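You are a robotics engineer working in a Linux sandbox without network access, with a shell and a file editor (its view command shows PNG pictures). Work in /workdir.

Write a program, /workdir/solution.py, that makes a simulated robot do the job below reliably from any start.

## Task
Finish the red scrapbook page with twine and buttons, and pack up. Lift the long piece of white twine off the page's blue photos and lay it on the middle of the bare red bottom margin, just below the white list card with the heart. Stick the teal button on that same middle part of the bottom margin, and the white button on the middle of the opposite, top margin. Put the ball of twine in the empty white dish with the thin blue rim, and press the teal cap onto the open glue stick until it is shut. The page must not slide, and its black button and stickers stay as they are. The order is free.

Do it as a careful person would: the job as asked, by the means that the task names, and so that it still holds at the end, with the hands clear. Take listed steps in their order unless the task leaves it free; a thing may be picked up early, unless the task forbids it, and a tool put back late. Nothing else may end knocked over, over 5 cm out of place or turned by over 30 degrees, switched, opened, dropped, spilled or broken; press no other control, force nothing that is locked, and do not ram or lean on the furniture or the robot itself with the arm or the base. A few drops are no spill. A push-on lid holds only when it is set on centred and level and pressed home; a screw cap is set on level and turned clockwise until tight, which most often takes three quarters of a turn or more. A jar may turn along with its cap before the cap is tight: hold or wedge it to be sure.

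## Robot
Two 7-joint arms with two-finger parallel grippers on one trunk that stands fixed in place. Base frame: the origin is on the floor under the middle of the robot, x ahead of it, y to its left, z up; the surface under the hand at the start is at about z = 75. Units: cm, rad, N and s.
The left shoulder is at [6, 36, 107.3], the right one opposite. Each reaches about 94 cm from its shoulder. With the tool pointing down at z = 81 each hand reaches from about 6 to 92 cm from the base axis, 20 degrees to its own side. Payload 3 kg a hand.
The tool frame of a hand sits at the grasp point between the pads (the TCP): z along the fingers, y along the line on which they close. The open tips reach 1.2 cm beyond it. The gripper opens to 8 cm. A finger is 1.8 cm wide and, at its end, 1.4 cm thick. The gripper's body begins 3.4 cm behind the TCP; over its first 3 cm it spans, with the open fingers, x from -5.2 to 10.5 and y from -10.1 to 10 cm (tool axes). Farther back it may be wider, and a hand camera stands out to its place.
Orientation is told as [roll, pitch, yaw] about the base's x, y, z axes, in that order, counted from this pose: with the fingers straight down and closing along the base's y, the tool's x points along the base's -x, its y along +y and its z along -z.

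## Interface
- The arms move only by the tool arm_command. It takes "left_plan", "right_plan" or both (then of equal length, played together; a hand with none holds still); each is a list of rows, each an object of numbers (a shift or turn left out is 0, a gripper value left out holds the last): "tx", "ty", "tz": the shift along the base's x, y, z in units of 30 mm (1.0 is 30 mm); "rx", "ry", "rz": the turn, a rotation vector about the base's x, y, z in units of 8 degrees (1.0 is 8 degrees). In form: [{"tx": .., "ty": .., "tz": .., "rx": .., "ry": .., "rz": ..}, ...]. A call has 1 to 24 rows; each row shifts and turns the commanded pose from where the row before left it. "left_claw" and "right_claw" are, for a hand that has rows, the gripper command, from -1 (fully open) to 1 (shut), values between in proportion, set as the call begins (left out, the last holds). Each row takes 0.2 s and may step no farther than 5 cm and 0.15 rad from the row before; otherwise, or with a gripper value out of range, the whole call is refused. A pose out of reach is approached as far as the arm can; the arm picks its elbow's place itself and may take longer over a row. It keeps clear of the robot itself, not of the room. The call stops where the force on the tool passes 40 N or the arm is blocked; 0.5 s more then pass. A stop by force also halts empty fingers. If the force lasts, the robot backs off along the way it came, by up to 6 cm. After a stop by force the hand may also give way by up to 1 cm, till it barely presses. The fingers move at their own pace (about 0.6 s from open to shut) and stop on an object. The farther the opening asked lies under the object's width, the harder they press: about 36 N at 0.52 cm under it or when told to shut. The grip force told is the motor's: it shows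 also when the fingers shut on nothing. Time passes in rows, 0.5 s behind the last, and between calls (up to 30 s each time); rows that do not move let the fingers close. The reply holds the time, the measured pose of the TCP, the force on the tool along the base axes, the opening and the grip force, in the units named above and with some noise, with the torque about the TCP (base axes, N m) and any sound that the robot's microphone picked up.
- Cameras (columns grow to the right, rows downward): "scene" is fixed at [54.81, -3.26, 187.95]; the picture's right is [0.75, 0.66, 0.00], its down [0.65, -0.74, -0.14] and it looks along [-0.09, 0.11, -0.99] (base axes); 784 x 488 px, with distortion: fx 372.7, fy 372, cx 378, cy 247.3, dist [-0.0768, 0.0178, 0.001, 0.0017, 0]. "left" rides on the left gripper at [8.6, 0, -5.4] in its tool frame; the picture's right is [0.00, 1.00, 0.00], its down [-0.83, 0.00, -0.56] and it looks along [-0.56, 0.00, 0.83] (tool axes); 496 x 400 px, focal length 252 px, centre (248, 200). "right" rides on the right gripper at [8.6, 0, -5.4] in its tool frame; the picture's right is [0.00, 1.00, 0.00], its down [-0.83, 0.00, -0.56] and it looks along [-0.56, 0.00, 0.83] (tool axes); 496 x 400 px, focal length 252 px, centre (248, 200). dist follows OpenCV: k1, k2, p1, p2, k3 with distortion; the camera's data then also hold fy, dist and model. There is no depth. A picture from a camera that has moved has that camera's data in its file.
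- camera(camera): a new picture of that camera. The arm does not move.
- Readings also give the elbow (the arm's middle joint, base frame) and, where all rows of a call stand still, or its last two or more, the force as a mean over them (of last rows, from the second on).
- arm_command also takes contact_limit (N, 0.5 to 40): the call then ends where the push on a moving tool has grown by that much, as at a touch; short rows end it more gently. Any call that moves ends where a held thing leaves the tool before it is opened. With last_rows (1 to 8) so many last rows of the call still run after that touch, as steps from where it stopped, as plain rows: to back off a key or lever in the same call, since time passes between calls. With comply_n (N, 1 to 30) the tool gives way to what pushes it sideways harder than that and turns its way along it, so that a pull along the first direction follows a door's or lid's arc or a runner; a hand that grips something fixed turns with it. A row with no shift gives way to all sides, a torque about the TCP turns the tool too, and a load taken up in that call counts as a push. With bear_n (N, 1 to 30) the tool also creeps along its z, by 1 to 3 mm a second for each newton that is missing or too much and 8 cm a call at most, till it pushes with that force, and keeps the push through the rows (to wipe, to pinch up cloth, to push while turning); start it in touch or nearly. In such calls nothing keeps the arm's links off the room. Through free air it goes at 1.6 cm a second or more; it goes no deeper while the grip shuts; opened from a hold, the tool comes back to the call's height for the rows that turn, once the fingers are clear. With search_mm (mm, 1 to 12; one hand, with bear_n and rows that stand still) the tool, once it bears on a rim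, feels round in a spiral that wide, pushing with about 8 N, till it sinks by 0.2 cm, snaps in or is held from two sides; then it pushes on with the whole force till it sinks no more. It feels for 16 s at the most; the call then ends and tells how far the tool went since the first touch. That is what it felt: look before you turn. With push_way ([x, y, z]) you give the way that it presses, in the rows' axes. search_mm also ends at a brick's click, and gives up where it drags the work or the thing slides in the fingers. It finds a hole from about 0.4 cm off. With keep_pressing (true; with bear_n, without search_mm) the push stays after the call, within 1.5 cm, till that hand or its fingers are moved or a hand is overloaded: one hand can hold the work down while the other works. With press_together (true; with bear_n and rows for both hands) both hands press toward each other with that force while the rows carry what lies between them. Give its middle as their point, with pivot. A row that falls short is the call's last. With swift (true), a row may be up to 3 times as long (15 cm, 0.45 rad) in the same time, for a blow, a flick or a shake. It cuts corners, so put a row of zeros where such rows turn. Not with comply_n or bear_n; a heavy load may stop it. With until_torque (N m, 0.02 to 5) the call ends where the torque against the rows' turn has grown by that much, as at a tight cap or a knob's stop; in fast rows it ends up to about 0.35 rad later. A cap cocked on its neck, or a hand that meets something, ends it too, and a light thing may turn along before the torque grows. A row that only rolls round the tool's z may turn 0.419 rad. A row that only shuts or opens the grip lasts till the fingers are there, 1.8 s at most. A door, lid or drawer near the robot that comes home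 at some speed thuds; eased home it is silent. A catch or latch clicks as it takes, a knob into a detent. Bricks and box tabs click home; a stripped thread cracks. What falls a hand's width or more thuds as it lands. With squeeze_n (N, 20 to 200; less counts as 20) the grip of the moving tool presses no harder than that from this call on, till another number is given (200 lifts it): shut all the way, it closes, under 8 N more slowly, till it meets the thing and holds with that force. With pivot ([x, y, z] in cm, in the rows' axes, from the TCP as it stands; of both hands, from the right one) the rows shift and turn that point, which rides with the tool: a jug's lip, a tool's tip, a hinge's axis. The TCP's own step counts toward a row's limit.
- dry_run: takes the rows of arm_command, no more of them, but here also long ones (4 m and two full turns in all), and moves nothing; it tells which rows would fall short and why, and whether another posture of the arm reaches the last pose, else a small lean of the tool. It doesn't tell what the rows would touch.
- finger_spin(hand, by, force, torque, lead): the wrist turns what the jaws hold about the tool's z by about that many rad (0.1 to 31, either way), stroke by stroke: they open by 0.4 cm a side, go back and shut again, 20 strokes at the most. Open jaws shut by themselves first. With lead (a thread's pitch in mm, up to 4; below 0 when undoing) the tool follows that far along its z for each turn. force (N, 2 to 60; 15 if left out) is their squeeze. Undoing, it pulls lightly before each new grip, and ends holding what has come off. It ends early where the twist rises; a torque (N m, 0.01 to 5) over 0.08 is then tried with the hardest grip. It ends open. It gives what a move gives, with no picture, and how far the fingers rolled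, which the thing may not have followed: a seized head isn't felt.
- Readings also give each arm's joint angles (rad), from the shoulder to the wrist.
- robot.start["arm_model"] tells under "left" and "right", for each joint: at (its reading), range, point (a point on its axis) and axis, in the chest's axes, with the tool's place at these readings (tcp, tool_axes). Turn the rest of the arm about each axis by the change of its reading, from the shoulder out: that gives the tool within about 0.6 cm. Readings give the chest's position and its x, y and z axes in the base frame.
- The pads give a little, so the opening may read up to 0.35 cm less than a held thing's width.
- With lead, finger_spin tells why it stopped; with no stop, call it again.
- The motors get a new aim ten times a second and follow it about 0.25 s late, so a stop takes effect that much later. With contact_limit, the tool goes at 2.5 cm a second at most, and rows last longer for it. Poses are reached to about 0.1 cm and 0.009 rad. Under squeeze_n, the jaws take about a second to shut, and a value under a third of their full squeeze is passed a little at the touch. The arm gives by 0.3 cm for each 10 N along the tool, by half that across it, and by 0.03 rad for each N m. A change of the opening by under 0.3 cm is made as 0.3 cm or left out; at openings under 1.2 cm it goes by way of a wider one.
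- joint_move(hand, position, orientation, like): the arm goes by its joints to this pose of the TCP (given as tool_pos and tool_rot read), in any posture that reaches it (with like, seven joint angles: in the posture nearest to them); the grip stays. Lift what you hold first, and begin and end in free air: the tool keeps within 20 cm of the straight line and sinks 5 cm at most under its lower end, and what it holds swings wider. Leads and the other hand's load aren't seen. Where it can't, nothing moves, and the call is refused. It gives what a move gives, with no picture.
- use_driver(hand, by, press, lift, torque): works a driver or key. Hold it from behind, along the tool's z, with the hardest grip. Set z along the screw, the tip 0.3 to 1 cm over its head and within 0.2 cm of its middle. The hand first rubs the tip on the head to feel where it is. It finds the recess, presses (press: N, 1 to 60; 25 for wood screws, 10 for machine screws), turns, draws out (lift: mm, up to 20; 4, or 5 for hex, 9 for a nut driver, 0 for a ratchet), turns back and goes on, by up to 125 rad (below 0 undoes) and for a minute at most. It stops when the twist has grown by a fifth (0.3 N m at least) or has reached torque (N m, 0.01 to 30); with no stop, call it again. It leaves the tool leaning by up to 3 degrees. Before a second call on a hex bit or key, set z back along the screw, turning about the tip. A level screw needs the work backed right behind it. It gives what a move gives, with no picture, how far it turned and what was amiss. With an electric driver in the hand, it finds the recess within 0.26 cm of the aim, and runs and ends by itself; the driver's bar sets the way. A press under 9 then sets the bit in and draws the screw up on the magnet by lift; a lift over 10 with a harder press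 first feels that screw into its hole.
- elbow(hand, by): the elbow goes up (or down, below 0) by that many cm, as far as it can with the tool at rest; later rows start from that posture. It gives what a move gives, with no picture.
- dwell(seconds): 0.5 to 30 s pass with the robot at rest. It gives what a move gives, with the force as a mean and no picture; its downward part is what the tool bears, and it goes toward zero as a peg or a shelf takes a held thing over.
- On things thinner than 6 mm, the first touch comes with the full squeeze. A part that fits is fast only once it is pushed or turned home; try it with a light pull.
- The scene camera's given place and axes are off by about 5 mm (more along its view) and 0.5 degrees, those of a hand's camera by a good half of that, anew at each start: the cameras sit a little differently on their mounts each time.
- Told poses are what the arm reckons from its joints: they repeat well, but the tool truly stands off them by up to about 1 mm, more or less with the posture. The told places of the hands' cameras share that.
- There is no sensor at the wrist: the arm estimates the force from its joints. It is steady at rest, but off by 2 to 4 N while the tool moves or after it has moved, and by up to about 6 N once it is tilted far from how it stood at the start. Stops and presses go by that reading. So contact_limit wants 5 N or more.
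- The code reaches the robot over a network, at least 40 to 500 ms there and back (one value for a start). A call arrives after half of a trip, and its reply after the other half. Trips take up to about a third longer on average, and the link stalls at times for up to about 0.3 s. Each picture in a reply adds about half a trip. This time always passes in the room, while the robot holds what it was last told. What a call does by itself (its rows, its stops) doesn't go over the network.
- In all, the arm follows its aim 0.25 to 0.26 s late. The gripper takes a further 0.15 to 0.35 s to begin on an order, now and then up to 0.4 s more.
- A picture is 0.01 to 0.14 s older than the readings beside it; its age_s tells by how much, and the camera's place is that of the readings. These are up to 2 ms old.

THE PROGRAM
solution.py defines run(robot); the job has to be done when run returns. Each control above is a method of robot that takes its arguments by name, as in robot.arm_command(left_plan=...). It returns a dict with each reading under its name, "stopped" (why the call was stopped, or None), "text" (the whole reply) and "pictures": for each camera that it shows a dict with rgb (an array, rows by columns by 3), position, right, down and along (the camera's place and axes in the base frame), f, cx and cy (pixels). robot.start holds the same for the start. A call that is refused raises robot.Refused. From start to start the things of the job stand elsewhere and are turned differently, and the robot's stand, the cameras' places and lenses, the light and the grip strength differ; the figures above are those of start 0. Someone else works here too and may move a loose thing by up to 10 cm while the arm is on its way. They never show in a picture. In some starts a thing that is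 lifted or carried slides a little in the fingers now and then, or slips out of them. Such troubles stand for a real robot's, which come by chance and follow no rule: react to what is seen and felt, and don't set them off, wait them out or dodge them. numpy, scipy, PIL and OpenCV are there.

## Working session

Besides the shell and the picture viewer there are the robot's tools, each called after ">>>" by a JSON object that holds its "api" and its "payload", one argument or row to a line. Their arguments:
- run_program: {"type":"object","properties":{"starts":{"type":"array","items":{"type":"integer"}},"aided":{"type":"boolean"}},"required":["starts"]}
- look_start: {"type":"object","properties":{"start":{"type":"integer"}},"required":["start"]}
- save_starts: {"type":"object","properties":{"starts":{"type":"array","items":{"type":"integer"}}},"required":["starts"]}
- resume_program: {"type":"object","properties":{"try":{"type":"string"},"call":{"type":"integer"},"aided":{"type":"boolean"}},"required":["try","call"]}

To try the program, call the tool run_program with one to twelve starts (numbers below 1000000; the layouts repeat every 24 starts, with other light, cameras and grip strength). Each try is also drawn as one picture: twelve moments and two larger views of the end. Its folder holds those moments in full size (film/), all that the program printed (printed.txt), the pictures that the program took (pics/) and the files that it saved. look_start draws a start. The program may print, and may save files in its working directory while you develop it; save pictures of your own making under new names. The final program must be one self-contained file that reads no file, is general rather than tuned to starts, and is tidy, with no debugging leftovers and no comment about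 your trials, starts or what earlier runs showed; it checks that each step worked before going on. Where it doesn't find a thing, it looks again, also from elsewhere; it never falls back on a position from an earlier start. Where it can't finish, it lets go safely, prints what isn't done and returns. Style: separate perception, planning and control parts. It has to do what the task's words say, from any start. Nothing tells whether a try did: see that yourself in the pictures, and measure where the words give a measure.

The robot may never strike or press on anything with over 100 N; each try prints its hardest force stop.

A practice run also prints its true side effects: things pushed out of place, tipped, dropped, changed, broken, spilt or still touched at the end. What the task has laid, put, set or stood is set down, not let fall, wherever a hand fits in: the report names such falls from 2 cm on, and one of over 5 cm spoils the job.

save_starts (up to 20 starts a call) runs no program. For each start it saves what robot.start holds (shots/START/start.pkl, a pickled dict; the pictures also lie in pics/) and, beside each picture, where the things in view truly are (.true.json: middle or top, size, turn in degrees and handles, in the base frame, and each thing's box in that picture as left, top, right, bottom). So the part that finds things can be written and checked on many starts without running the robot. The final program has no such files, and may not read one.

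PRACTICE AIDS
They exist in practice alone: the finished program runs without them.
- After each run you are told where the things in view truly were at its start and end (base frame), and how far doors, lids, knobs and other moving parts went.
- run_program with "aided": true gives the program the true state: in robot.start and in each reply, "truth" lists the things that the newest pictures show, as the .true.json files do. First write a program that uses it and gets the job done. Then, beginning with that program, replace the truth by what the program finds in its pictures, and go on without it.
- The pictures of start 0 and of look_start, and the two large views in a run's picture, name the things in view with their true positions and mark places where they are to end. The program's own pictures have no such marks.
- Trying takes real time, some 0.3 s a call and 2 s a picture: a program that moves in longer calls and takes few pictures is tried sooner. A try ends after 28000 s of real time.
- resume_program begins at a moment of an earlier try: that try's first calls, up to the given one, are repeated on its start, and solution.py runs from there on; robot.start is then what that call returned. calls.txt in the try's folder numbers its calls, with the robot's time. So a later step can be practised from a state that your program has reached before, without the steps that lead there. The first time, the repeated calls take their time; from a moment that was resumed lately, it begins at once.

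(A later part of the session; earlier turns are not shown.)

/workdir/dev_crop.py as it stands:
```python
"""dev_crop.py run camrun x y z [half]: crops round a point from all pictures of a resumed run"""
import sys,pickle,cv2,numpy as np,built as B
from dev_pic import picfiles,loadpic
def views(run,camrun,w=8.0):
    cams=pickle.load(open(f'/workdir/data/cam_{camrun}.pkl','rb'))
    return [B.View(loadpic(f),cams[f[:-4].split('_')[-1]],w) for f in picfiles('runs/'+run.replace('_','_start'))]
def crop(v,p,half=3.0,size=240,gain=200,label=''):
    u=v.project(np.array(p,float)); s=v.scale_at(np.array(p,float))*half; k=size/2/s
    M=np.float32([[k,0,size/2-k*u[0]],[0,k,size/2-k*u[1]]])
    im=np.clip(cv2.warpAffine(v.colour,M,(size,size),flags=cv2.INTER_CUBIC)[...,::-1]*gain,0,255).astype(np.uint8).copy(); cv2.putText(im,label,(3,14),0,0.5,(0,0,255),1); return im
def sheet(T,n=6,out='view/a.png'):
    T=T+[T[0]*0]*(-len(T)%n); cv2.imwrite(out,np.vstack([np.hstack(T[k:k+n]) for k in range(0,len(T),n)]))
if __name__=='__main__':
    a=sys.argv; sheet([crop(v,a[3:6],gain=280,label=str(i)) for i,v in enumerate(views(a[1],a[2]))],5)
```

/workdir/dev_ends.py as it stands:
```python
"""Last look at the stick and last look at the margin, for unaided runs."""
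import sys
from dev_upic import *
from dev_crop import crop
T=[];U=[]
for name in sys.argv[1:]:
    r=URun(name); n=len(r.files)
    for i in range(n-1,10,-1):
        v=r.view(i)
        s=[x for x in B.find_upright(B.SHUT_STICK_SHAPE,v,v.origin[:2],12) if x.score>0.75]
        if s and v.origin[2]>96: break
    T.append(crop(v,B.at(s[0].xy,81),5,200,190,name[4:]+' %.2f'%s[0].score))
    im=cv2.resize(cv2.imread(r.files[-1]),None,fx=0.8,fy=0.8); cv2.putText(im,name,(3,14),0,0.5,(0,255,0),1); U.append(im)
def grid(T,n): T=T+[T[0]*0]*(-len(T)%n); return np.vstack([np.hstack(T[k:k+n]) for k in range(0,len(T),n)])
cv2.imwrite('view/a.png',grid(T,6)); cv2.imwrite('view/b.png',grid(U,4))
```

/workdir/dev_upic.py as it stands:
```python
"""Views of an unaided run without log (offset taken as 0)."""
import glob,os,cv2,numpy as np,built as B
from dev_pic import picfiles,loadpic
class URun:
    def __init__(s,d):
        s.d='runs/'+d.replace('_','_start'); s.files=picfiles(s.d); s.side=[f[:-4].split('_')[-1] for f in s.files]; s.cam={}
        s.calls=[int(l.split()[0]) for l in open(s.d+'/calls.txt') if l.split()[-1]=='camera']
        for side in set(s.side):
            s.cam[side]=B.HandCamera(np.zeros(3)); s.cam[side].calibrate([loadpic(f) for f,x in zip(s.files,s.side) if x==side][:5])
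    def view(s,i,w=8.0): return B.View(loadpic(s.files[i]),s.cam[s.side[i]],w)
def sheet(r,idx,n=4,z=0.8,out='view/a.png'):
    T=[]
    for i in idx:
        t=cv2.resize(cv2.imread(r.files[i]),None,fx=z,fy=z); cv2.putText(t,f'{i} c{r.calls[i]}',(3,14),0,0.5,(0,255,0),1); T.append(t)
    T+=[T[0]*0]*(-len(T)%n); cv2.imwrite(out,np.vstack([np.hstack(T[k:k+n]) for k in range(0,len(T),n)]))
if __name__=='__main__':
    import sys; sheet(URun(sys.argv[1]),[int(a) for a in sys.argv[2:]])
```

>>> {"api": "run_program", "payload": {
  "starts": [188,189,190,191,192,193,194,195,196,197,198,199]
}}

```text
start 188: the program ran to its end; ended at 443 s after 209 calls; force stops 0; side effects: none; picture: runs/053_start188/film.png
truly, at the start (base frame, cm): long piece of twine middle [67.8, -8.0, 75.5]; page bottom margin top [56.8, 0.5, 75.0], turned -95.0 degrees; self-adhesive button middle [38.0, -2.6, 75.3], turned -36.0 degrees; page top margin top [82.5, -5.4, 75.0], turned -95.0 degrees; self-adhesive button middle [28.5, 5.5, 75.3], turned 173.0 degrees; ball of twine middle [27.9, 20.2, 78.3], turned -99.0 degrees; bead dish middle [44.1, 28.7, 76.2], turned -49.0 degrees; glue stick middle [31.1, -25.3, 79.1], turned 23.0 degrees; brown tape roll middle [68.7, 23.6, 75.3], turned -90.0 degrees; short piece of twine middle [64.1, 3.7, 75.3]; self-adhesive button middle [62.1, 2.5, 75.4], turned -70.0 degrees; self-adhesive button middle [67.0, -33.5, 75.3], turned -90.0 degrees; heart sticker middle [65.3, 0.0, 75.2], turned -90.0 degrees; film strip paper middle [59.3, 29.0, 75.0], its own corners [[56.6, 29.8, 75.0], [57.7, 26.6, 75.0], [62.0, 28.1, 75.0], [61.0, 31.4, 75.0]], 100% lying open; paper film frame middle [63.2, 30.6, 75.3], its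 own corners [[61.7, 31.2, 75.2], [62.1, 29.4, 75.2], [64.6, 30.1, 75.3], [64.2, 31.9, 75.3]], 100% lying open; thin tape roll middle [76.7, 25.7, 75.3], turned -90.0 degrees
truly, at the end (base frame, cm): long piece of twine middle [57.2, 1.2, 75.1]; page bottom margin top [56.9, 0.5, 75.0], turned -95.0 degrees; self-adhesive button middle [82.7, -5.4, 75.3], turned 151.0 degrees; page top margin top [82.6, -5.3, 75.0], turned -95.0 degrees; self-adhesive button middle [57.4, -0.4, 75.3], turned 101.0 degrees; ball of twine middle [44.2, 28.6, 79.1], turned -121.0 degrees; bead dish middle [44.1, 28.7, 76.2], turned -49.0 degrees; glue stick middle [31.1, -25.3, 79.1], turned 23.0 degrees; glue stick cap middle [31.1, -25.3, 83.0], turned -78.0 degrees; card strip middle [58.0, -61.5, 75.0], turned -93.0 degrees; starry paper card middle [58.8, 37.6, 75.1], its own corners [[56.7, 41.1, 75.1], [56.2, 33.6, 75.1], [61.0, 34.1, 75.2], [61.2, 41.6, 75.2]], 100% lying open; white tape roll middle [59.4, 36.8, 75.7], turned -90.0 degrees; black paper offcut middle [56.6, 33.6, 75.0], its own corners [[52.5, 34.3, 75.0], [55.8, 30.1, 75.0], [60.4, 32.5, 75.0], [57.6, 37.7, 75.0]], 100% lying open; small paper flag middle [57.4, 34.3, 75.2], its own corners [[57.0, 34.1, 75.2], [57.0, 33.9, 75.2], [57.8, 33.6, 75.2], [57.7, 35.7, 75.2]], 100% lying open; paper ticket middle [59.5, 36.9, 75.2], its own corners [[57.6, 37.7, 75.2], [59.5, 34.7, 75.2], [61.4, 36.0, 75.3], [59.4, 39.0, 75.2]], 100% lying open; seat ticket middle [59.2, 36.1, 75.2], its own corners [[58.0, 38.3, 75.2], [58.5, 33.6, 75.2], [60.2, 33.9, 75.2], [60.1, 38.6, 75.2]], 100% lying open
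To stick on the white button: the right hand was stopped in row 7 (right hand): the held thing left the tool; the commanded pose is now the measured one.
All done.

start 189: the program ran to its end; ended at 436 s after 207 calls; force stops 0; side effects: none; picture: runs/053_start189/film.png
truly, at the start (base frame, cm): long piece of twine middle [67.8, -8.1, 75.5]; page bottom margin top [56.8, 0.4, 75.0], turned -95.0 degrees; self-adhesive button middle [33.5, -14.8, 75.3], turned 159.0 degrees; page top margin top [82.5, -5.4, 75.0], turned -95.0 degrees; self-adhesive button middle [28.5, 6.1, 75.3], turned -30.0 degrees; ball of twine middle [30.1, 29.4, 78.3], turned -130.0 degrees; bead dish middle [34.6, 45.5, 76.2], turned -32.0 degrees; glue stick middle [29.1, -24.9, 79.1], turned 170.0 degrees; ticket booth sticker middle [68.3, -13.1, 75.6], turned -90.0 degrees; self-adhesive button middle [67.0, -33.5, 75.3], turned -90.0 degrees; self-adhesive button middle [62.1, 2.5, 75.4], turned -70.0 degrees; short piece of twine middle [64.1, 3.7, 75.3]; film strip paper middle [59.3, 28.9, 75.0], its own corners [[56.6, 29.8, 75.0], [57.7, 26.6, 75.0], [62.0, 28.1, 75.0], [61.0, 31.3, 75.0]], 100% lying open; self-adhesive button middle [67.5, -38.5, 75.3], turned -65.0 degrees; paper camera middle [59.3, 31.2, 75.2], its own corners [[57.5, 33.4, 75.2], [56.4, 30.8, 75.2], [61.1, 28.9, 75.2], [62.2, 31.5, 75.3]], 100% lying open; brown tape roll middle [68.7, 23.6, 75.3], turned -90.0 degrees
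truly, at the end (base frame, cm): long piece of twine middle [56.6, 2.1, 75.1]; page bottom margin top [56.8, 0.5, 75.0], turned -95.0 degrees; self-adhesive button middle [82.5, -5.5, 75.3], turned -72.0 degrees; page top margin top [82.5, -5.3, 75.0], turned -95.0 degrees; self-adhesive button middle [57.5, 0.2, 75.3], turned -102.0 degrees; ball of twine middle [34.7, 45.6, 79.1], turned -96.0 degrees; bead dish middle [34.6, 45.5, 76.2], turned -32.0 degrees; glue stick middle [29.3, -24.9, 79.1], turned 170.0 degrees; glue stick cap middle [29.3, -24.9, 83.0], turned -75.0 degrees; card strip middle [58.0, -61.5, 75.0], turned -93.0 degrees; starry paper card middle [58.8, 37.6, 75.1], its own corners [[56.7, 41.1, 75.1], [56.3, 33.6, 75.1], [61.0, 34.1, 75.2], [61.2, 41.6, 75.2]], 100% lying open; white tape roll middle [59.5, 36.8, 75.7], turned -90.0 degrees; black paper offcut middle [56.6, 33.6, 75.0], its own corners [[52.5, 34.2, 75.0], [55.8, 30.1, 75.0], [60.4, 32.5, 75.0], [57.6, 37.7, 75.0]], 100% lying open; paper ticket middle [59.5, 36.9, 75.2], its own corners [[57.6, 37.7, 75.2], [59.5, 34.7, 75.2], [61.4, 36.0, 75.3], [59.4, 39.0, 75.2]], 100% lying open; seat ticket middle [59.2, 36.1, 75.2], its own corners [[58.0, 38.3, 75.2], [58.6, 33.6, 75.2], [60.2, 33.9, 75.2], [60.1, 38.6, 75.2]], 100% lying open; blank photo paper middle [58.0, 66.5, 75.0], turned -84.0 degrees
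To stick on the white button: the fingers shut to 0.0 cm, not on the white button.
All done.

start 190: the program ran to its end; ended at 470 s after 214 calls; force stops 0; side effects: none; picture: runs/053_start190/film.png
truly, at the start (base frame, cm): long piece of twine middle [67.8, -3.1, 75.5]; page bottom margin top [56.8, 5.4, 75.0], turned -95.0 degrees; self-adhesive button middle [31.1, 0.2, 75.3], turned -52.0 degrees; page top margin top [82.5, -0.4, 75.0], turned -95.0 degrees; self-adhesive button middle [24.7, 3.9, 75.3], turned -146.0 degrees; ball of twine middle [43.2, 28.9, 78.3], turned -155.0 degrees; bead dish middle [28.4, 19.5, 76.2], turned 0.0 degrees; glue stick middle [28.5, -20.9, 79.1], turned -1.0 degrees; brown tape roll middle [68.7, 28.6, 75.3], turned -90.0 degrees; self-adhesive button middle [67.0, -28.5, 75.3], turned -90.0 degrees; self-adhesive button middle [67.5, -33.5, 75.3], turned -65.0 degrees; short piece of twine middle [64.1, 8.7, 75.3]; self-adhesive button middle [62.1, 7.5, 75.4], turned -70.0 degrees; film strip paper middle [59.3, 33.9, 75.0], its own corners [[56.6, 34.8, 75.0], [57.7, 31.6, 75.0], [62.0, 33.1, 75.0], [61.0, 36.3, 75.0]], 100% lying open; paper film frame middle [63.2, 35.6, 75.3], its own corners [[61.7, 36.1, 75.2], [62.1, 34.4, 75.2], [64.6, 35.1, 75.3], [64.2, 36.9, 75.3]], 100% lying open; paper camera middle [59.3, 36.2, 75.2], its own corners [[57.5, 38.4, 75.2], [56.4, 35.8, 75.2], [61.1, 33.9, 75.2], [62.2, 36.5, 75.3]], 100% lying open
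truly, at the end (base frame, cm): long piece of twine middle [56.1, 6.8, 75.1]; page bottom margin top [56.8, 5.5, 75.0], turned -95.0 degrees; self-adhesive button middle [82.6, -0.4, 75.3], turned 98.0 degrees; page top margin top [82.6, -0.3, 75.0], turned -95.0 degrees; self-adhesive button middle [57.5, 5.0, 75.3], turned -71.0 degrees; ball of twine middle [28.4, 19.5, 79.1], turned 180.0 degrees; bead dish middle [28.4, 19.5, 76.2], turned 0.0 degrees; glue stick middle [28.5, -20.9, 79.1], turned -1.0 degrees; paper label middle [56.9, 40.8, 75.2], its own corners [[56.9, 42.2, 75.2], [56.4, 39.5, 75.2], [56.9, 39.3, 75.2], [57.4, 42.1, 75.2]], 100% lying open; card strip middle [58.0, -56.5, 75.0], turned -93.0 degrees; glue stick cap middle [28.5, -20.9, 83.0], turned -74.0 degrees; black paper offcut middle [56.6, 38.6, 75.0], its own corners [[52.5, 39.2, 75.0], [55.8, 35.1, 75.0], [60.4, 37.5, 75.0], [57.6, 42.7, 75.0]], 100% lying open; starry paper card middle [58.8, 42.6, 75.1], its own corners [[56.7, 46.1, 75.1], [56.3, 38.6, 75.1], [61.0, 39.1, 75.2], [61.2, 46.6, 75.2]], 100% lying open; white tape roll middle [59.5, 41.8, 75.7], turned -90.0 degrees; paper ticket middle [59.5, 41.9, 75.2], its own corners [[57.6, 42.7, 75.2], [59.6, 39.7, 75.2], [61.4, 41.0, 75.3], [59.4, 44.0, 75.2]], 100% lying open; seat ticket middle [59.2, 41.1, 75.2], its own corners [[58.0, 43.3, 75.2], [58.6, 38.6, 75.2], [60.2, 38.9, 75.2], [60.1, 43.6, 75.2]], 100% lying open
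truly, parts that move: punch lever turns from -14 (shut) to 0 (open) degrees: -14 at the start, -14 to -14 on the way, -14 at the end; punch ram slides from -1 (shut) to 14 (open) mm: 12.2 at the start, 12.2 to 12.2 on the way, 12.2 at the end; press crank turns from 0 (shut) to 360 (open) degrees: 0 at the start, 0 to 0 on the way, 0 at the end
To stick on the teal button: the fingers shut to 0.0 cm, not on the teal button.
All done.

start 191: the program ran to its end; ended at 406 s after 185 calls; force stops 0; side effects: none; picture: runs/053_start191/film.png
truly, at the start (base frame, cm): long piece of twine middle [67.8, -3.0, 75.5]; page bottom margin top [56.8, 5.5, 75.0], turned -95.0 degrees; self-adhesive button middle [45.2, -15.0, 75.3], turned -47.0 degrees; page top margin top [82.5, -0.4, 75.0], turned -95.0 degrees; self-adhesive button middle [26.2, -8.6, 75.3], turned -170.0 degrees; ball of twine middle [34.7, 15.6, 78.3], turned -123.0 degrees; bead dish middle [37.5, 48.0, 76.2], turned 90.0 degrees; glue stick middle [38.7, -17.9, 79.1], turned -61.0 degrees; glue stick cap middle [42.0, -24.0, 76.7], turned -90.0 degrees; self-adhesive button middle [67.0, -28.5, 75.3], turned -90.0 degrees; self-adhesive button middle [67.5, -33.5, 75.3], turned -65.0 degrees; self-adhesive button middle [62.1, 7.5, 75.4], turned -70.0 degrees; short piece of twine middle [64.1, 8.7, 75.3]; film strip paper middle [59.3, 34.0, 75.0], its own corners [[56.6, 34.8, 75.0], [57.7, 31.6, 75.0], [62.0, 33.1, 75.0], [61.0, 36.4, 75.0]], 100% lying open; ticket booth sticker middle [68.3, -8.1, 75.6], turned -90.0 degrees; paper camera middle [59.3, 36.2, 75.2], its own corners [[57.5, 38.4, 75.2], [56.4, 35.8, 75.2], [61.1, 34.0, 75.2], [62.2, 36.5,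 75.3]], 100% lying open
truly, at the end (base frame, cm): long piece of twine middle [56.1, 6.5, 75.1]; page bottom margin top [56.6, 5.3, 75.0], turned -95.0 degrees; self-adhesive button middle [82.2, -0.7, 75.3], turned 84.0 degrees; page top margin top [82.3, -0.5, 75.0], turned -95.0 degrees; self-adhesive button middle [57.3, 4.5, 75.3], turned -106.0 degrees; ball of twine middle [37.6, 48.1, 79.1], turned -66.0 degrees; bead dish middle [37.5, 48.0, 76.2], turned 90.0 degrees; glue stick middle [38.7, -17.8, 79.1], turned -61.0 degrees; paper label middle [56.9, 40.8, 75.2], its own corners [[56.9, 42.2, 75.2], [56.4, 39.5, 75.2], [56.9, 39.3, 75.2], [57.4, 42.1, 75.2]], 100% lying open; card strip middle [58.0, -56.5, 75.0], turned -93.0 degrees; black paper offcut middle [56.6, 38.6, 75.0], its own corners [[52.5, 39.3, 75.0], [55.8, 35.1, 75.0], [60.4, 37.5, 75.0], [57.6, 42.7, 75.0]], 100% lying open; starry paper card middle [58.8, 42.6, 75.1], its own corners [[56.7, 46.1, 75.1], [56.2, 38.6, 75.1], [61.0, 39.1, 75.2], [61.2, 46.6, 75.2]], 100% lying open; white tape roll middle [59.4, 41.8, 75.7], turned -90.0 degrees; paper ticket middle [59.5, 41.9, 75.2], its own corners [[57.6, 42.7, 75.2], [59.5, 39.7, 75.2], [61.4, 41.0, 75.3], [59.4, 44.0, 75.2]], 100% lying open; seat ticket middle [59.2, 41.1, 75.2], its own corners [[58.0, 43.3, 75.2], [58.5, 38.6, 75.2], [60.2, 38.9, 75.2], [60.1, 43.6, 75.2]], 100% lying open; glue stick cap middle [38.7, -17.8, 83.0], turned -50.0 degrees
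truly, parts that move: punch lever turns from -14 (shut) to 0 (open) degrees: -14 at the start, -14 to -14 on the way, -14 at the end; press crank turns from 0 (shut) to 360 (open) degrees: 0 at the start, 0 to 0 on the way, 0 at the end
All done.

start 192: the program ran to its end; ended at 448 s after 181 calls; force stops 0; side effects: none; picture: runs/053_start192/film.png
truly, at the start (base frame, cm): long piece of twine middle [67.8, -3.1, 75.5]; page bottom margin top [56.8, 5.4, 75.0], turned -95.0 degrees; self-adhesive button middle [47.9, -3.6, 75.3], turned -9.0 degrees; page top margin top [82.5, -0.4, 75.0], turned -95.0 degrees; self-adhesive button middle [40.6, 12.3, 75.3], turned 81.0 degrees; ball of twine middle [43.7, 24.4, 78.3], turned 23.0 degrees; bead dish middle [40.9, 46.6, 76.2], turned -70.0 degrees; glue stick middle [37.7, -15.9, 79.1], turned -59.0 degrees; glue stick cap middle [42.0, -24.0, 76.7], turned -90.0 degrees; ticket booth sticker middle [68.3, -8.1, 75.6], turned -90.0 degrees; self-adhesive button middle [67.0, -28.5, 75.3], turned -90.0 degrees; film strip paper middle [59.3, 33.9, 75.0], its own corners [[56.6, 34.8, 75.0], [57.7, 31.6, 75.0], [62.0, 33.1, 75.0], [61.0, 36.3, 75.0]], 100% lying open; scrapbook page middle [69.6, 3.0, 75.2], turned -95.0 degrees; paper camera middle [59.3, 36.2, 75.2], its own corners [[57.5, 38.4, 75.2], [56.4, 35.8, 75.2], [61.1, 33.9, 75.2], [62.2, 36.5, 75.3]], 100% lying open; paper pennant middle [59.6, 36.7, 75.2], its own corners [[58.3, 36.7, 75.2], [58.3, 36.5, 75.2], [61.4, 35.5, 75.3], [60.4, 38.1, 75.2]], 100% lying open; paper clock face middle [59.5, 36.6, 75.1], its own corners [[58.1, 37.9, 75.1], [58.1, 35.1, 75.1], [61.0, 35.2, 75.2], [61.0, 38.1, 75.2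]], 100% lying open
truly, at the end (base frame, cm): long piece of twine middle [56.0, 6.2, 75.1]; page bottom margin top [56.8, 5.5, 75.0], turned -95.0 degrees; self-adhesive button middle [82.4, -0.5, 75.3], turned 158.0 degrees; page top margin top [82.5, -0.3, 75.0], turned -95.0 degrees; self-adhesive button middle [56.9, 4.4, 75.3], turned 20.0 degrees; ball of twine middle [41.0, 46.6, 79.1], turned 58.0 degrees; bead dish middle [40.9, 46.6, 76.2], turned -70.0 degrees; glue stick middle [37.7, -15.8, 79.1], turned -59.0 degrees; paper word strip middle [56.0, 41.4, 75.1], its own corners [[55.8, 42.8, 75.1], [55.7, 40.0, 75.1], [56.2, 39.9, 75.1], [56.3, 42.8, 75.1]], 100% lying open; paper label middle [56.9, 40.8, 75.2], its own corners [[56.9, 42.2, 75.2], [56.4, 39.5, 75.2], [56.9, 39.3, 75.2], [57.4, 42.1, 75.2]], 100% lying open; card strip middle [58.0, -56.5, 75.0], turned -93.0 degrees; black paper offcut middle [56.6, 38.6, 75.0], its own corners [[52.5, 39.2, 75.0], [55.8, 35.1, 75.0], [60.4, 37.5, 75.0], [57.6, 42.7, 75.0]], 100% lying open; starry paper card middle [58.8, 42.6, 75.1], its own corners [[56.7, 46.1, 75.1], [56.3, 38.6, 75.1], [61.0, 39.1, 75.2], [61.2, 46.6, 75.2]], 100% lying open; white tape roll middle [59.5, 41.8, 75.7], turned -90.0 degrees; paper ticket middle [59.5, 41.9, 75.2], its own corners [[57.6, 42.7, 75.2], [59.6, 39.7, 75.2], [61.4, 41.0, 75.3], [59.4, 44.0, 75.2]], 100% lying open; seat ticket middle [59.2, 41.1, 75.2], its own corners [[58.0, 43.3, 75.2], [58.6, 38.6, 75.2], [60.2, 38.9, 75.2], [60.1, 43.6, 75.2]], 100% lying open
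All done.

start 193: the program ran to its end; ended at 449 s after 209 calls; force stops 0; side effects: none; picture: runs/053_start193/film.png
truly, at the start (base frame, cm): long piece of twine middle [72.8, -18.0, 75.5]; page bottom margin top [61.8, -9.5, 75.0], turned -95.0 degrees; self-adhesive button middle [51.8, -29.2, 75.3], turned -123.0 degrees; page top margin top [87.5, -15.4, 75.0], turned -95.0 degrees; self-adhesive button middle [40.5, -1.6, 75.3], turned 165.0 degrees; ball of twine middle [47.7, 20.2, 78.3], turned 154.0 degrees; bead dish middle [44.1, 42.9, 76.2], turned 176.0 degrees; glue stick middle [38.2, -34.8, 79.1], turned -122.0 degrees; glue stick cap middle [47.0, -39.0, 76.7], turned -90.0 degrees; paper film frame middle [68.2, 20.6, 75.3], its own corners [[66.7, 21.2, 75.2], [67.1, 19.4, 75.2], [69.6, 20.1, 75.3], [69.2, 21.9, 75.3]], 100% lying open; paper camera middle [64.3, 21.2, 75.2], its own corners [[62.5, 23.4, 75.2], [61.4, 20.8, 75.2], [66.1, 19.0, 75.2], [67.2, 21.5, 75.3]], 100% lying open; film strip paper middle [64.3, 19.0, 75.0], its own corners [[61.6, 19.8, 75.0], [62.7, 16.6, 75.0], [67.0, 18.1, 75.0], [66.0, 21.4, 75.0]], 100% lying open; paper pennant middle [64.6, 21.7, 75.2], its own corners [[63.3, 21.7, 75.2], [63.3, 21.5, 75.2], [66.3, 20.5, 75.3], [65.4, 23.1, 75.2]], 100% lying open; paper clock face middle [64.5, 21.6, 75.1], its own corners [[63.1, 23.0, 75.1], [63.1, 20.1, 75.1], [66.0, 20.2, 75.2], [66.0, 23.1, 75.2]], 100% lying open; round paper tag middle [67.7, 22.9, 75.3], its own corners [[65.7, 24.8, 75.2], [65.7, 20.8, 75.3], [69.7, 21.0, 75.4], [69.7, 25.1, 75.3]], 100% lying open; small paper flag middle [62.4, 24.3, 75.2], its own corners [[62.0, 24.1, 75.2], [62.0, 23.9, 75.2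], [62.8, 23.6, 75.2], [62.7, 25.7, 75.2]], 100% lying open
truly, at the end (base frame, cm): long piece of twine middle [62.0, -9.2, 75.1]; page bottom margin top [61.8, -9.6, 75.0], turned -95.0 degrees; self-adhesive button middle [87.7, -15.6, 75.3], turned 36.0 degrees; page top margin top [87.5, -15.4, 75.0], turned -95.0 degrees; self-adhesive button middle [62.6, -10.7, 75.3], turned -157.0 degrees; ball of twine middle [44.1, 42.9, 79.1], turned -176.0 degrees; bead dish middle [44.1, 42.9, 76.2], turned 176.0 degrees; glue stick middle [38.2, -34.8, 79.1], turned -122.0 degrees; glue stick cap middle [38.2, -34.8, 83.0], turned -98.0 degrees; blank photo paper middle [63.0, 56.5, 75.0], turned -84.0 degrees
To stick on the white button: the fingers shut to 0.0 cm, not on the white button.
All done.

start 194: the program ran to its end; ended at 439 s after 185 calls; force stops 0; side effects: none; picture: runs/053_start194/film.png
truly, at the start (base frame, cm): long piece of twine middle [67.8, -3.1, 75.5]; page bottom margin top [56.8, 5.4, 75.0], turned -95.0 degrees; self-adhesive button middle [44.4, -1.7, 75.3], turned 169.0 degrees; page top margin top [82.5, -0.4, 75.0], turned -95.0 degrees; self-adhesive button middle [30.7, 19.9, 75.3], turned -40.0 degrees; ball of twine middle [27.7, 33.1, 78.3], turned 144.0 degrees; bead dish middle [42.3, 24.2, 76.2], turned -158.0 degrees; glue stick middle [30.8, -16.6, 79.1], turned -4.0 degrees; self-adhesive button middle [67.0, -28.5, 75.3], turned -90.0 degrees; self-adhesive button middle [67.5, -33.5, 75.3], turned -65.0 degrees; ticket booth sticker middle [68.3, -8.1, 75.6], turned -90.0 degrees; film strip paper middle [59.3, 33.9, 75.0], its own corners [[56.6, 34.8, 75.0], [57.7, 31.6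, 75.0], [62.0, 33.1, 75.0], [61.0, 36.3, 75.0]], 100% lying open; paper camera middle [59.3, 36.2, 75.2], its own corners [[57.5, 38.4, 75.2], [56.4, 35.8, 75.2], [61.1, 33.9, 75.2], [62.2, 36.5, 75.3]], 100% lying open; self-adhesive button middle [62.1, 7.5, 75.4], turned -70.0 degrees; brown tape roll middle [68.7, 28.6, 75.3], turned -90.0 degrees; paper pennant middle [59.6, 36.7, 75.2], its own corners [[58.3, 36.7, 75.2], [58.3, 36.5, 75.2], [61.4, 35.5, 75.3], [60.4, 38.1, 75.2]], 100% lying open
truly, at the end (base frame, cm): long piece of twine middle [56.2, 6.5, 75.1]; page bottom margin top [56.8, 5.5, 75.0], turned -95.0 degrees; self-adhesive button middle [82.8, -0.3, 75.3], turned -27.0 degrees; page top margin top [82.6, -0.3, 75.0], turned -95.0 degrees; self-adhesive button middle [57.8, 3.9, 75.3], turned -98.0 degrees; ball of twine middle [42.5, 24.2, 79.1], turned 134.0 degrees; bead dish middle [42.3, 24.2, 76.2], turned -158.0 degrees; glue stick middle [30.8, -16.6, 79.1], turned -4.0 degrees; paper word strip middle [56.0, 41.4, 75.1], its own corners [[55.8, 42.8, 75.1], [55.7, 40.0, 75.1], [56.2, 39.9, 75.1], [56.3, 42.8, 75.1]], 100% lying open; paper label middle [56.9, 40.8, 75.2], its own corners [[56.9, 42.2, 75.2], [56.4, 39.5, 75.2], [56.9, 39.3, 75.2], [57.4, 42.1, 75.2]], 100% lying open; card strip middle [58.0, -56.5, 75.0], turned -93.0 degrees; black paper offcut middle [56.6, 38.6, 75.0], its own corners [[52.5, 39.2, 75.0], [55.8, 35.1, 75.0], [60.4, 37.5, 75.0], [57.6, 42.7, 75.0]], 100% lying open; starry paper card middle [58.8, 42.6, 75.1], its own corners [[56.7, 46.1, 75.1], [56.3, 38.6, 75.1], [61.0, 39.1, 75.2], [61.2, 46.6, 75.2]], 100% lying open; small paper flag middle [57.4, 39.3, 75.2], its own corners [[57.0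, 39.0, 75.2], [57.0, 38.9, 75.2], [57.8, 38.6, 75.2], [57.7, 40.7, 75.2]], 100% lying open; white tape roll middle [59.5, 41.8, 75.7], turned -90.0 degrees; paper ticket middle [59.5, 41.9, 75.2], its own corners [[57.6, 42.7, 75.2], [59.6, 39.7, 75.2], [61.4, 41.0, 75.3], [59.4, 44.0, 75.2]], 100% lying open
All done.

start 195: the program ran to its end; ended at 386 s after 182 calls; force stops 0; side effects: none; picture: runs/053_start195/film.png
truly, at the start (base frame, cm): long piece of twine middle [67.8, -3.1, 75.5]; page bottom margin top [56.8, 5.4, 75.0], turned -95.0 degrees; self-adhesive button middle [45.2, 5.5, 75.3], turned 134.0 degrees; page top margin top [82.5, -0.4, 75.0], turned -95.0 degrees; self-adhesive button middle [40.0, 8.0, 75.3], turned -90.0 degrees; ball of twine middle [41.1, 29.1, 78.3], turned -41.0 degrees; bead dish middle [26.7, 16.8, 76.2], turned 85.0 degrees; glue stick middle [45.2, -14.7, 79.1], turned -53.0 degrees; self-adhesive button middle [67.0, -28.5, 75.3], turned -90.0 degrees; self-adhesive button middle [67.5, -33.5, 75.3], turned -65.0 degrees; glue stick cap middle [42.0, -24.0, 76.7], turned -90.0 degrees; ticket booth sticker middle [68.3, -8.1, 75.6], turned -90.0 degrees; card middle [76.0, -33.0, 75.0], turned -86.0 degrees; film strip paper middle [59.3, 33.9, 75.0], its own corners [[56.6, 34.8, 75.0], [57.7, 31.6, 75.0], [62.0, 33.1, 75.0], [61.0, 36.3, 75.0]], 100% lying open; paper camera middle [59.3, 36.2, 75.2], its own corners [[57.5, 38.4, 75.2], [56.4, 35.8, 75.2], [61.1, 33.9, 75.2], [62.2, 36.5, 75.3]], 100% lying open; self-adhesive button middle [62.1, 7.5, 75.4], turned -70.0 degrees
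truly, at the end (base frame, cm): long piece of twine middle [56.7, 6.5, 75.1]; page bottom margin top [56.9, 5.5, 75.0], turned -95.0 degrees; self-adhesive button middle [82.6, -0.6, 75.3], turned -70.0 degrees; page top margin top [82.6, -0.3, 75.0], turned -95.0 degrees; self-adhesive button middle [57.8, 3.2, 75.3], turned -106.0 degrees; ball of twine middle [26.7, 16.7, 79.1], turned -73.0 degrees; bead dish middle [26.7, 16.8, 76.2], turned 85.0 degrees; glue stick middle [45.2, -14.7, 79.1], turned -53.0 degrees; paper label middle [56.9, 40.8, 75.2], its own corners [[56.9, 42.2, 75.2], [56.4, 39.5, 75.2], [56.9, 39.3, 75.2], [57.4, 42.1, 75.2]], 100% lying open; card strip middle [58.0, -56.5, 75.0], turned -93.0 degrees; black paper offcut middle [56.6, 38.6, 75.0], its own corners [[52.5, 39.2, 75.0], [55.8, 35.1, 75.0], [60.4, 37.5, 75.0], [57.6, 42.7, 75.0]], 100% lying open; starry paper card middle [58.8, 42.6, 75.1], its own corners [[56.7, 46.1, 75.1], [56.3, 38.6, 75.1], [61.0, 39.1, 75.2], [61.2, 46.6, 75.2]], 100% lying open; white tape roll middle [59.5, 41.8, 75.7], turned -90.0 degrees; paper ticket middle [59.5, 41.9, 75.2], its own corners [[57.6, 42.7, 75.2], [59.6, 39.7, 75.2], [61.4, 41.0, 75.3], [59.4, 44.0, 75.2]], 100% lying open; seat ticket middle [59.2, 41.1, 75.2], its own corners [[58.0, 43.3, 75.2], [58.6, 38.6, 75.2], [60.2, 38.9, 75.2], [60.1, 43.6, 75.2]], 100% lying open; paper camera middle [59.3, 36.2, 75.2], its own corners [[57.5, 38.4, 75.2], [56.4, 35.8, 75.2], [61.1, 33.9, 75.2], [62.2, 36.5, 75.3]], 100% lying open
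All done.

start 196: the program ran to its end; ended at 489 s after 241 calls; force stops 0; side effects: none; picture: runs/053_start196/film.png
truly, at the start (base frame, cm): long piece of twine middle [67.8, -3.1, 75.5]; page bottom margin top [56.8, 5.4, 75.0], turned -95.0 degrees; self-adhesive button middle [47.5, -4.8, 75.3], turned -95.0 degrees; page top margin top [82.5, -0.4, 75.0], turned -95.0 degrees; self-adhesive button middle [36.3, 11.3, 75.3], turned 114.0 degrees; ball of twine middle [35.3, 23.5, 78.3], turned -88.0 degrees; bead dish middle [43.6, 51.4, 76.2], turned 109.0 degrees; glue stick middle [33.6, -18.9, 79.1], turned -55.0 degrees; glue stick cap middle [42.0, -24.0, 76.7], turned -90.0 degrees; film strip paper middle [59.3, 33.9, 75.0], its own corners [[56.6, 34.8, 75.0], [57.7, 31.6, 75.0], [62.0, 33.1, 75.0], [61.0, 36.3, 75.0]], 100% lying open; ticket booth sticker middle [68.3, -8.1, 75.6], turned -90.0 degrees; brown tape roll middle [68.7, 28.6, 75.3], turned -90.0 degrees; self-adhesive button middle [62.1, 7.5, 75.4], turned -70.0 degrees; paper camera middle [59.3, 36.2, 75.2], its own corners [[57.5, 38.4, 75.2], [56.4, 35.8, 75.2], [61.1, 33.9, 75.2], [62.2, 36.5, 75.3]], 100% lying open; short piece of twine middle [64.1, 8.7, 75.3]; paper pennant middle [59.6, 36.7, 75.2], its own corners [[58.3, 36.7, 75.2], [58.3, 36.5, 75.2], [61.4, 35.5, 75.3], [60.4, 38.1, 75.2]], 100% lying open
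truly, at the end (base frame, cm): long piece of twine middle [56.5, 5.9, 75.1]; page bottom margin top [56.8, 5.5, 75.0], turned -95.0 degrees; self-adhesive button middle [82.4, -0.5, 75.3], turned 93.0 degrees; page top margin top [82.5, -0.2, 75.0], turned -95.0 degrees; self-adhesive button middle [56.8, 2.3, 75.3], turned 41.0 degrees; ball of twine middle [43.7, 51.4, 79.1], turned -43.0 degrees; bead dish middle [43.6, 51.4, 76.2], turned 109.0 degrees; glue stick middle [33.6, -18.9, 79.1], turned -55.0 degrees; paper word strip middle [56.0, 41.4, 75.1], its own corners [[55.8, 42.8, 75.1], [55.7, 40.0, 75.1], [56.2, 39.9, 75.1], [56.3, 42.8, 75.1]], 100% lying open; paper label middle [56.9, 40.8, 75.2], its own corners [[56.9, 42.2, 75.2], [56.4, 39.5, 75.2], [56.9, 39.3, 75.2], [57.4, 42.1, 75.2]], 100% lying open; card strip middle [58.0, -56.5, 75.0], turned -93.0 degrees; black paper offcut middle [56.6, 38.6, 75.0], its own corners [[52.5, 39.2, 75.0], [55.8, 35.1, 75.0], [60.4, 37.5, 75.0], [57.6, 42.7, 75.0]], 100% lying open; starry paper card middle [58.8, 42.6, 75.1], its own corners [[56.7, 46.1, 75.1], [56.3, 38.6, 75.1], [61.0, 39.1, 75.2], [61.2, 46.6, 75.2]], 100% lying open; small paper flag middle [57.4, 39.3, 75.2], its own corners [[57.0, 39.0, 75.2], [57.0, 38.9, 75.2], [57.8, 38.6, 75.2], [57.7, 40.7, 75.2]], 100% lying open; white tape roll middle [59.5, 41.8, 75.7], turned -90.0 degrees; glue stick cap middle [33.6, -18.9, 83.0], turned -77.0 degrees
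truly, parts that move: punch lever turns from -14 (shut) to 0 (open) degrees: -14 at the start, -14 to -14 on the way, -14 at the end; punch ram slides from -1 (shut) to 14 (open) mm: 12.2 at the start, 12.2 to 12.2 on the way, 12.2 at the end
All done.

start 197: the program ran to its end; ended at 463 s after 197 calls; force stops 0; side effects: none; picture: runs/053_start197/film.png
truly, at the start (base frame, cm): long piece of twine middle [67.8, -3.1, 75.5]; page bottom margin top [56.8, 5.4, 75.0], turned -95.0 degrees; self-adhesive button middle [47.5, -20.2, 75.3], turned 172.0 degrees; page top margin top [82.5, -0.4, 75.0], turned -95.0 degrees; self-adhesive button middle [33.9, 16.7, 75.3], turned -69.0 degrees; ball of twine middle [26.8, 5.1, 78.3], turned -146.0 degrees; bead dish middle [38.7, 46.1, 76.2], turned -39.0 degrees; glue stick middle [33.7, -16.8, 79.1], turned 33.0 degrees; glue stick cap middle [42.0, -24.0, 76.7], turned -90.0 degrees; self-adhesive button middle [62.1, 7.5, 75.4], turned -70.0 degrees; self-adhesive button middle [67.0, -28.5, 75.3], turned -90.0 degrees; film strip paper middle [59.3, 33.9, 75.0], its own corners [[56.6, 34.8, 75.0], [57.7, 31.6, 75.0], [62.0, 33.1, 75.0], [61.0, 36.3, 75.0]], 100% lying open; short piece of twine middle [64.1, 8.7, 75.3]; paper camera middle [59.3, 36.2, 75.2], its own corners [[57.5, 38.4, 75.2], [56.4, 35.8, 75.2], [61.1, 33.9, 75.2], [62.2, 36.5, 75.3]], 100% lying open; brown tape roll middle [68.7, 28.6, 75.3], turned -90.0 degrees; paper pennant middle [59.6, 36.7, 75.2], its own corners [[58.3, 36.7, 75.2], [58.3, 36.5, 75.2], [61.4, 35.5, 75.3], [60.4, 38.1, 75.2]], 100% lying open
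truly, at the end (base frame, cm): long piece of twine middle [58.4, 7.5, 75.2]; page bottom margin top [56.9, 5.5, 75.0], turned -95.0 degrees; self-adhesive button middle [82.5, -0.5, 75.3], turned -4.0 degrees; page top margin top [82.6, -0.3, 75.0], turned -95.0 degrees; self-adhesive button middle [56.9, 5.5, 75.3], turned -135.0 degrees; ball of twine middle [38.7, 46.1, 79.1], turned -72.0 degrees; bead dish middle [38.7, 46.1, 76.2], turned -39.0 degrees; glue stick middle [33.7, -16.8, 79.1], turned 33.0 degrees; paper word strip middle [56.0, 41.4, 75.1], its own corners [[55.8, 42.8, 75.1], [55.7, 40.0, 75.1], [56.2, 39.9, 75.1], [56.3, 42.8, 75.1]], 100% lying open; card strip middle [58.0, -56.5, 75.0], turned -93.0 degrees; paper label middle [56.9, 40.8, 75.2], its own corners [[56.9, 42.2, 75.2], [56.4, 39.5, 75.2], [56.9, 39.3, 75.2], [57.4, 42.1, 75.2]], 100% lying open; black paper offcut middle [56.6, 38.6, 75.0], its own corners [[52.5, 39.2, 75.0], [55.8, 35.1, 75.0], [60.4, 37.5, 75.0], [57.6, 42.7, 75.0]], 100% lying open; starry paper card middle [58.8, 42.6, 75.1], its own corners [[56.7, 46.1, 75.1], [56.3, 38.6, 75.1], [61.0, 39.1, 75.2], [61.2, 46.6, 75.2]], 100% lying open; small paper flag middle [57.4, 39.3, 75.2], its own corners [[57.0, 39.0, 75.2], [57.0, 38.9, 75.2], [57.8, 38.6, 75.2], [57.7, 40.7, 75.2]], 100% lying open; white tape roll middle [59.5, 41.8, 75.7], turned -90.0 degrees; paper ticket middle [59.5, 41.9, 75.2], its own corners [[57.6, 42.7, 75.2], [59.6, 39.7, 75.2], [61.4, 41.0, 75.3], [59.4, 44.0, 75.2]], 100% lying open
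truly, parts that move: punch lever turns from -14 (shut) to 0 (open) degrees: -14 at the start, -14 to -14 on the way, -14 at the end; punch ram slides from -1 (shut) to 14 (open) mm: 12.2 at the start, 12.2 to 12.2 on the way, 12.2 at the end
All done.

start 198: the program ran to its end; ended at 401 s after 185 calls; force stops 0; side effects: none; picture: runs/053_start198/film.png
truly, at the start (base frame, cm): long piece of twine middle [67.8, -3.1, 75.5]; page bottom margin top [56.8, 5.4, 75.0], turned -95.0 degrees; self-adhesive button middle [46.4, 3.8, 75.3], turned -143.0 degrees; page top margin top [82.5, -0.4, 75.0], turned -95.0 degrees; self-adhesive button middle [41.3, 10.5, 75.3], turned -101.0 degrees; ball of twine middle [46.2, 38.4, 78.3], turned 71.0 degrees; bead dish middle [33.5, 53.7, 76.2], turned -157.0 degrees; glue stick middle [35.6, -16.3, 79.1], turned 0.0 degrees; film strip paper middle [59.3, 33.9, 75.0], its own corners [[56.6, 34.8, 75.0], [57.7, 31.6, 75.0], [62.0, 33.1, 75.0], [61.0, 36.3, 75.0]], 100% lying open; black paper offcut middle [56.6, 38.6, 75.0], its own corners [[52.5, 39.2, 75.0], [55.8, 35.1, 75.0], [60.4, 37.5, 75.0], [57.6, 42.7, 75.0]], 100% lying open; paper camera middle [59.3, 36.2, 75.2], its own corners [[57.5, 38.4, 75.2], [56.4, 35.8, 75.2], [61.1, 33.9, 75.2], [62.2, 36.5, 75.3]], 100% lying open; paper pennant middle [59.6, 36.7, 75.2], its own corners [[58.3, 36.7, 75.2], [58.3, 36.5, 75.2], [61.4, 35.5, 75.3], [60.4, 38.1, 75.2]], 100% lying open; paper label middle [56.9, 40.8, 75.2], its own corners [[56.9, 42.2, 75.2], [56.4, 39.5, 75.2], [56.9, 39.3, 75.2], [57.4, 42.1, 75.2]], 100% lying open; white tape roll middle [59.5, 41.8, 75.7], turned -90.0 degrees; seat ticket middle [59.2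, 41.1, 75.2], its own corners [[58.0, 43.3, 75.2], [58.6, 38.6, 75.2], [60.2, 38.9, 75.2], [60.1, 43.6, 75.2]], 100% lying open; paper film frame middle [63.2, 35.6, 75.3], its own corners [[61.7, 36.1, 75.2], [62.1, 34.4, 75.2], [64.6, 35.1, 75.3], [64.2, 36.9, 75.3]], 100% lying open
truly, at the end (base frame, cm): long piece of twine middle [56.3, 6.7, 75.1]; page bottom margin top [56.8, 5.5, 75.0], turned -95.0 degrees; self-adhesive button middle [82.6, -0.4, 75.3], turned 18.0 degrees; page top margin top [82.5, -0.3, 75.0], turned -95.0 degrees; self-adhesive button middle [57.9, 4.9, 75.3], turned -177.0 degrees; ball of twine middle [33.7, 53.9, 79.1], turned 101.0 degrees; bead dish middle [33.5, 53.7, 76.2], turned -157.0 degrees; glue stick middle [35.6, -16.4, 79.1], turned 0.0 degrees; paper label middle [56.9, 40.8, 75.2], its own corners [[56.9, 42.2, 75.2], [56.4, 39.5, 75.2], [56.9, 39.3, 75.2], [57.4, 42.1, 75.2]], 100% lying open; card strip middle [58.0, -56.5, 75.0], turned -93.0 degrees; black paper offcut middle [56.6, 38.6, 75.0], its own corners [[52.5, 39.2, 75.0], [55.8, 35.1, 75.0], [60.4, 37.5, 75.0], [57.6, 42.7, 75.0]], 100% lying open; starry paper card middle [58.8, 42.6, 75.1], its own corners [[56.7, 46.1, 75.1], [56.3, 38.6, 75.1], [61.0, 39.1, 75.2], [61.2, 46.6, 75.2]], 100% lying open; white tape roll middle [59.5, 41.8, 75.7], turned -90.0 degrees; paper ticket middle [59.5, 41.9, 75.2], its own corners [[57.6, 42.7, 75.2], [59.6, 39.7, 75.2], [61.4, 41.0, 75.3], [59.4, 44.0, 75.2]], 100% lying open; seat ticket middle [59.2, 41.1, 75.2], its own corners [[58.0, 43.3, 75.2], [58.6, 38.6, 75.2], [60.2, 38.9, 75.2], [60.1, 43.6, 75.2]], 100% lying open; paper camera middle [59.3, 36.2, 75.2], its own corners [[57.5, 38.4, 75.2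], [56.4, 35.8, 75.2], [61.1, 33.9, 75.2], [62.2, 36.5, 75.3]], 100% lying open
truly, parts that move: right wall lamp head turns from -35 (shut) to 35 (open) degrees: 0 at the start, 0 to 0 on the way, 0 at the end; press crank turns from 0 (shut) to 360 (open) degrees: 0 at the start, 0 to 0 on the way, 0 at the end
All done.

start 199: the program ran to its end; ended at 486 s after 194 calls; force stops 0; side effects: none; picture: runs/053_start199/film.png
truly, at the start (base frame, cm): long piece of twine middle [67.8, -3.1, 75.5]; page bottom margin top [56.8, 5.4, 75.0], turned -95.0 degrees; self-adhesive button middle [43.4, -2.7, 75.3], turned -130.0 degrees; page top margin top [82.5, -0.4, 75.0], turned -95.0 degrees; self-adhesive button middle [26.4, -0.5, 75.3], turned -175.0 degrees; ball of twine middle [31.1, 9.4, 78.3], turned -116.0 degrees; bead dish middle [33.5, 41.1, 76.2], turned 156.0 degrees; glue stick middle [45.4, -14.9, 79.1], turned -49.0 degrees; film strip paper middle [59.3, 33.9, 75.0], its own corners [[56.6, 34.8, 75.0], [57.7, 31.6, 75.0], [62.0, 33.1, 75.0], [61.0, 36.3, 75.0]], 100% lying open; glue stick cap middle [42.0, -24.0, 76.7], turned -90.0 degrees; paper camera middle [59.3, 36.2, 75.2], its own corners [[57.5, 38.4, 75.2], [56.4, 35.8, 75.2], [61.1, 33.9, 75.2], [62.2, 36.5, 75.3]], 100% lying open; paper pennant middle [59.6, 36.7, 75.2], its own corners [[58.3, 36.7, 75.2], [58.3, 36.5, 75.2], [61.4, 35.5, 75.3], [60.4, 38.1, 75.2]], 100% lying open; paper film frame middle [63.2, 35.6, 75.3], its own corners [[61.7, 36.1, 75.2], [62.1, 34.4, 75.2], [64.6, 35.1, 75.3], [64.2, 36.9, 75.3]], 100% lying open; paper clock face middle [59.5, 36.6, 75.1], its own corners [[58.1, 37.9, 75.1], [58.1, 35.1, 75.1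], [61.0, 35.2, 75.2], [61.0, 38.1, 75.2]], 100% lying open; round paper tag middle [62.7, 37.9, 75.3], its own corners [[60.8, 39.8, 75.2], [60.7, 35.8, 75.3], [64.7, 36.0, 75.4], [64.7, 40.1, 75.3]], 100% lying open; small paper flag middle [57.4, 39.3, 75.2], its own corners [[57.0, 39.0, 75.2], [57.0, 38.9, 75.2], [57.8, 38.6, 75.2], [57.7, 40.7, 75.2]], 100% lying open
truly, at the end (base frame, cm): long piece of twine middle [56.4, 6.5, 75.1]; page bottom margin top [57.0, 5.6, 75.0], turned -95.0 degrees; self-adhesive button middle [82.7, -0.4, 75.3], turned 34.0 degrees; page top margin top [82.8, -0.2, 75.0], turned -95.0 degrees; self-adhesive button middle [57.8, 4.2, 75.3], turned 130.0 degrees; ball of twine middle [33.6, 41.1, 79.1], turned -60.0 degrees; bead dish middle [33.5, 41.1, 76.2], turned 156.0 degrees; glue stick middle [45.5, -14.9, 79.1], turned -49.0 degrees; paper word strip middle [56.0, 41.4, 75.1], its own corners [[55.8, 42.8, 75.1], [55.7, 40.0, 75.1], [56.2, 39.9, 75.1], [56.3, 42.8, 75.1]], 100% lying open; paper label middle [56.9, 40.8, 75.2], its own corners [[56.9, 42.2, 75.2], [56.4, 39.5, 75.2], [56.9, 39.3, 75.2], [57.4, 42.1, 75.2]], 100% lying open; card strip middle [58.0, -56.5, 75.0], turned -93.0 degrees; black paper offcut middle [56.6, 38.6, 75.0], its own corners [[52.5, 39.2, 75.0], [55.8, 35.1, 75.0], [60.4, 37.5, 75.0], [57.6, 42.7, 75.0]], 100% lying open; starry paper card middle [58.8, 42.6, 75.1], its own corners [[56.7, 46.1, 75.1], [56.3, 38.6, 75.1], [61.0, 39.1, 75.2], [61.2, 46.6, 75.2]], 100% lying open; small paper flag middle [57.4, 39.3, 75.2], its own corners [[57.0, 39.0, 75.2], [57.0, 38.9, 75.2], [57.8, 38.6, 75.2], [57.7, 40.7, 75.2]], 100% lying open; white tape roll middle [59.5, 41.8, 75.7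], turned -90.0 degrees; paper ticket middle [59.5, 41.9, 75.2], its own corners [[57.6, 42.7, 75.2], [59.6, 39.7, 75.2], [61.4, 41.0, 75.3], [59.4, 44.0, 75.2]], 100% lying open
truly, parts that move: punch lever turns from -14 (shut) to 0 (open) degrees: -14 at the start, -14 to -14 on the way, -14 at the end; punch ram slides from -1 (shut) to 14 (open) mm: 12.2 at the start, 12.2 to 12.2 on the way, 12.2 at the end
All done.
```

```bash
cd /workdir && cmp solution.py ckpt_052.py && echo same && python dev_ends.py $(for s in $(seq 188 199); do echo 053_$s; done) && ls -la view | head
```

```text
same
total 16500
drwxr-xr-x  2 agent agent    4096 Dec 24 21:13 .
drwxr-xr-x 10 agent agent    4096 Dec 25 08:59 ..
-rw-r--r--  1 agent agent  550453 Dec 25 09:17 a.png
-rw-r--r--  1 agent agent 2444005 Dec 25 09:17 b.png
-rw-r--r--  1 agent agent 3435467 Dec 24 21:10 sheet0.png
-rw-r--r--  1 agent agent 3324448 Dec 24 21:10 sheet1.png
-rw-r--r--  1 agent agent 3551083 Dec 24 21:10 sheet2.png
-rw-r--r--  1 agent agent 3572723 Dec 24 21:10 sheet3.png
```

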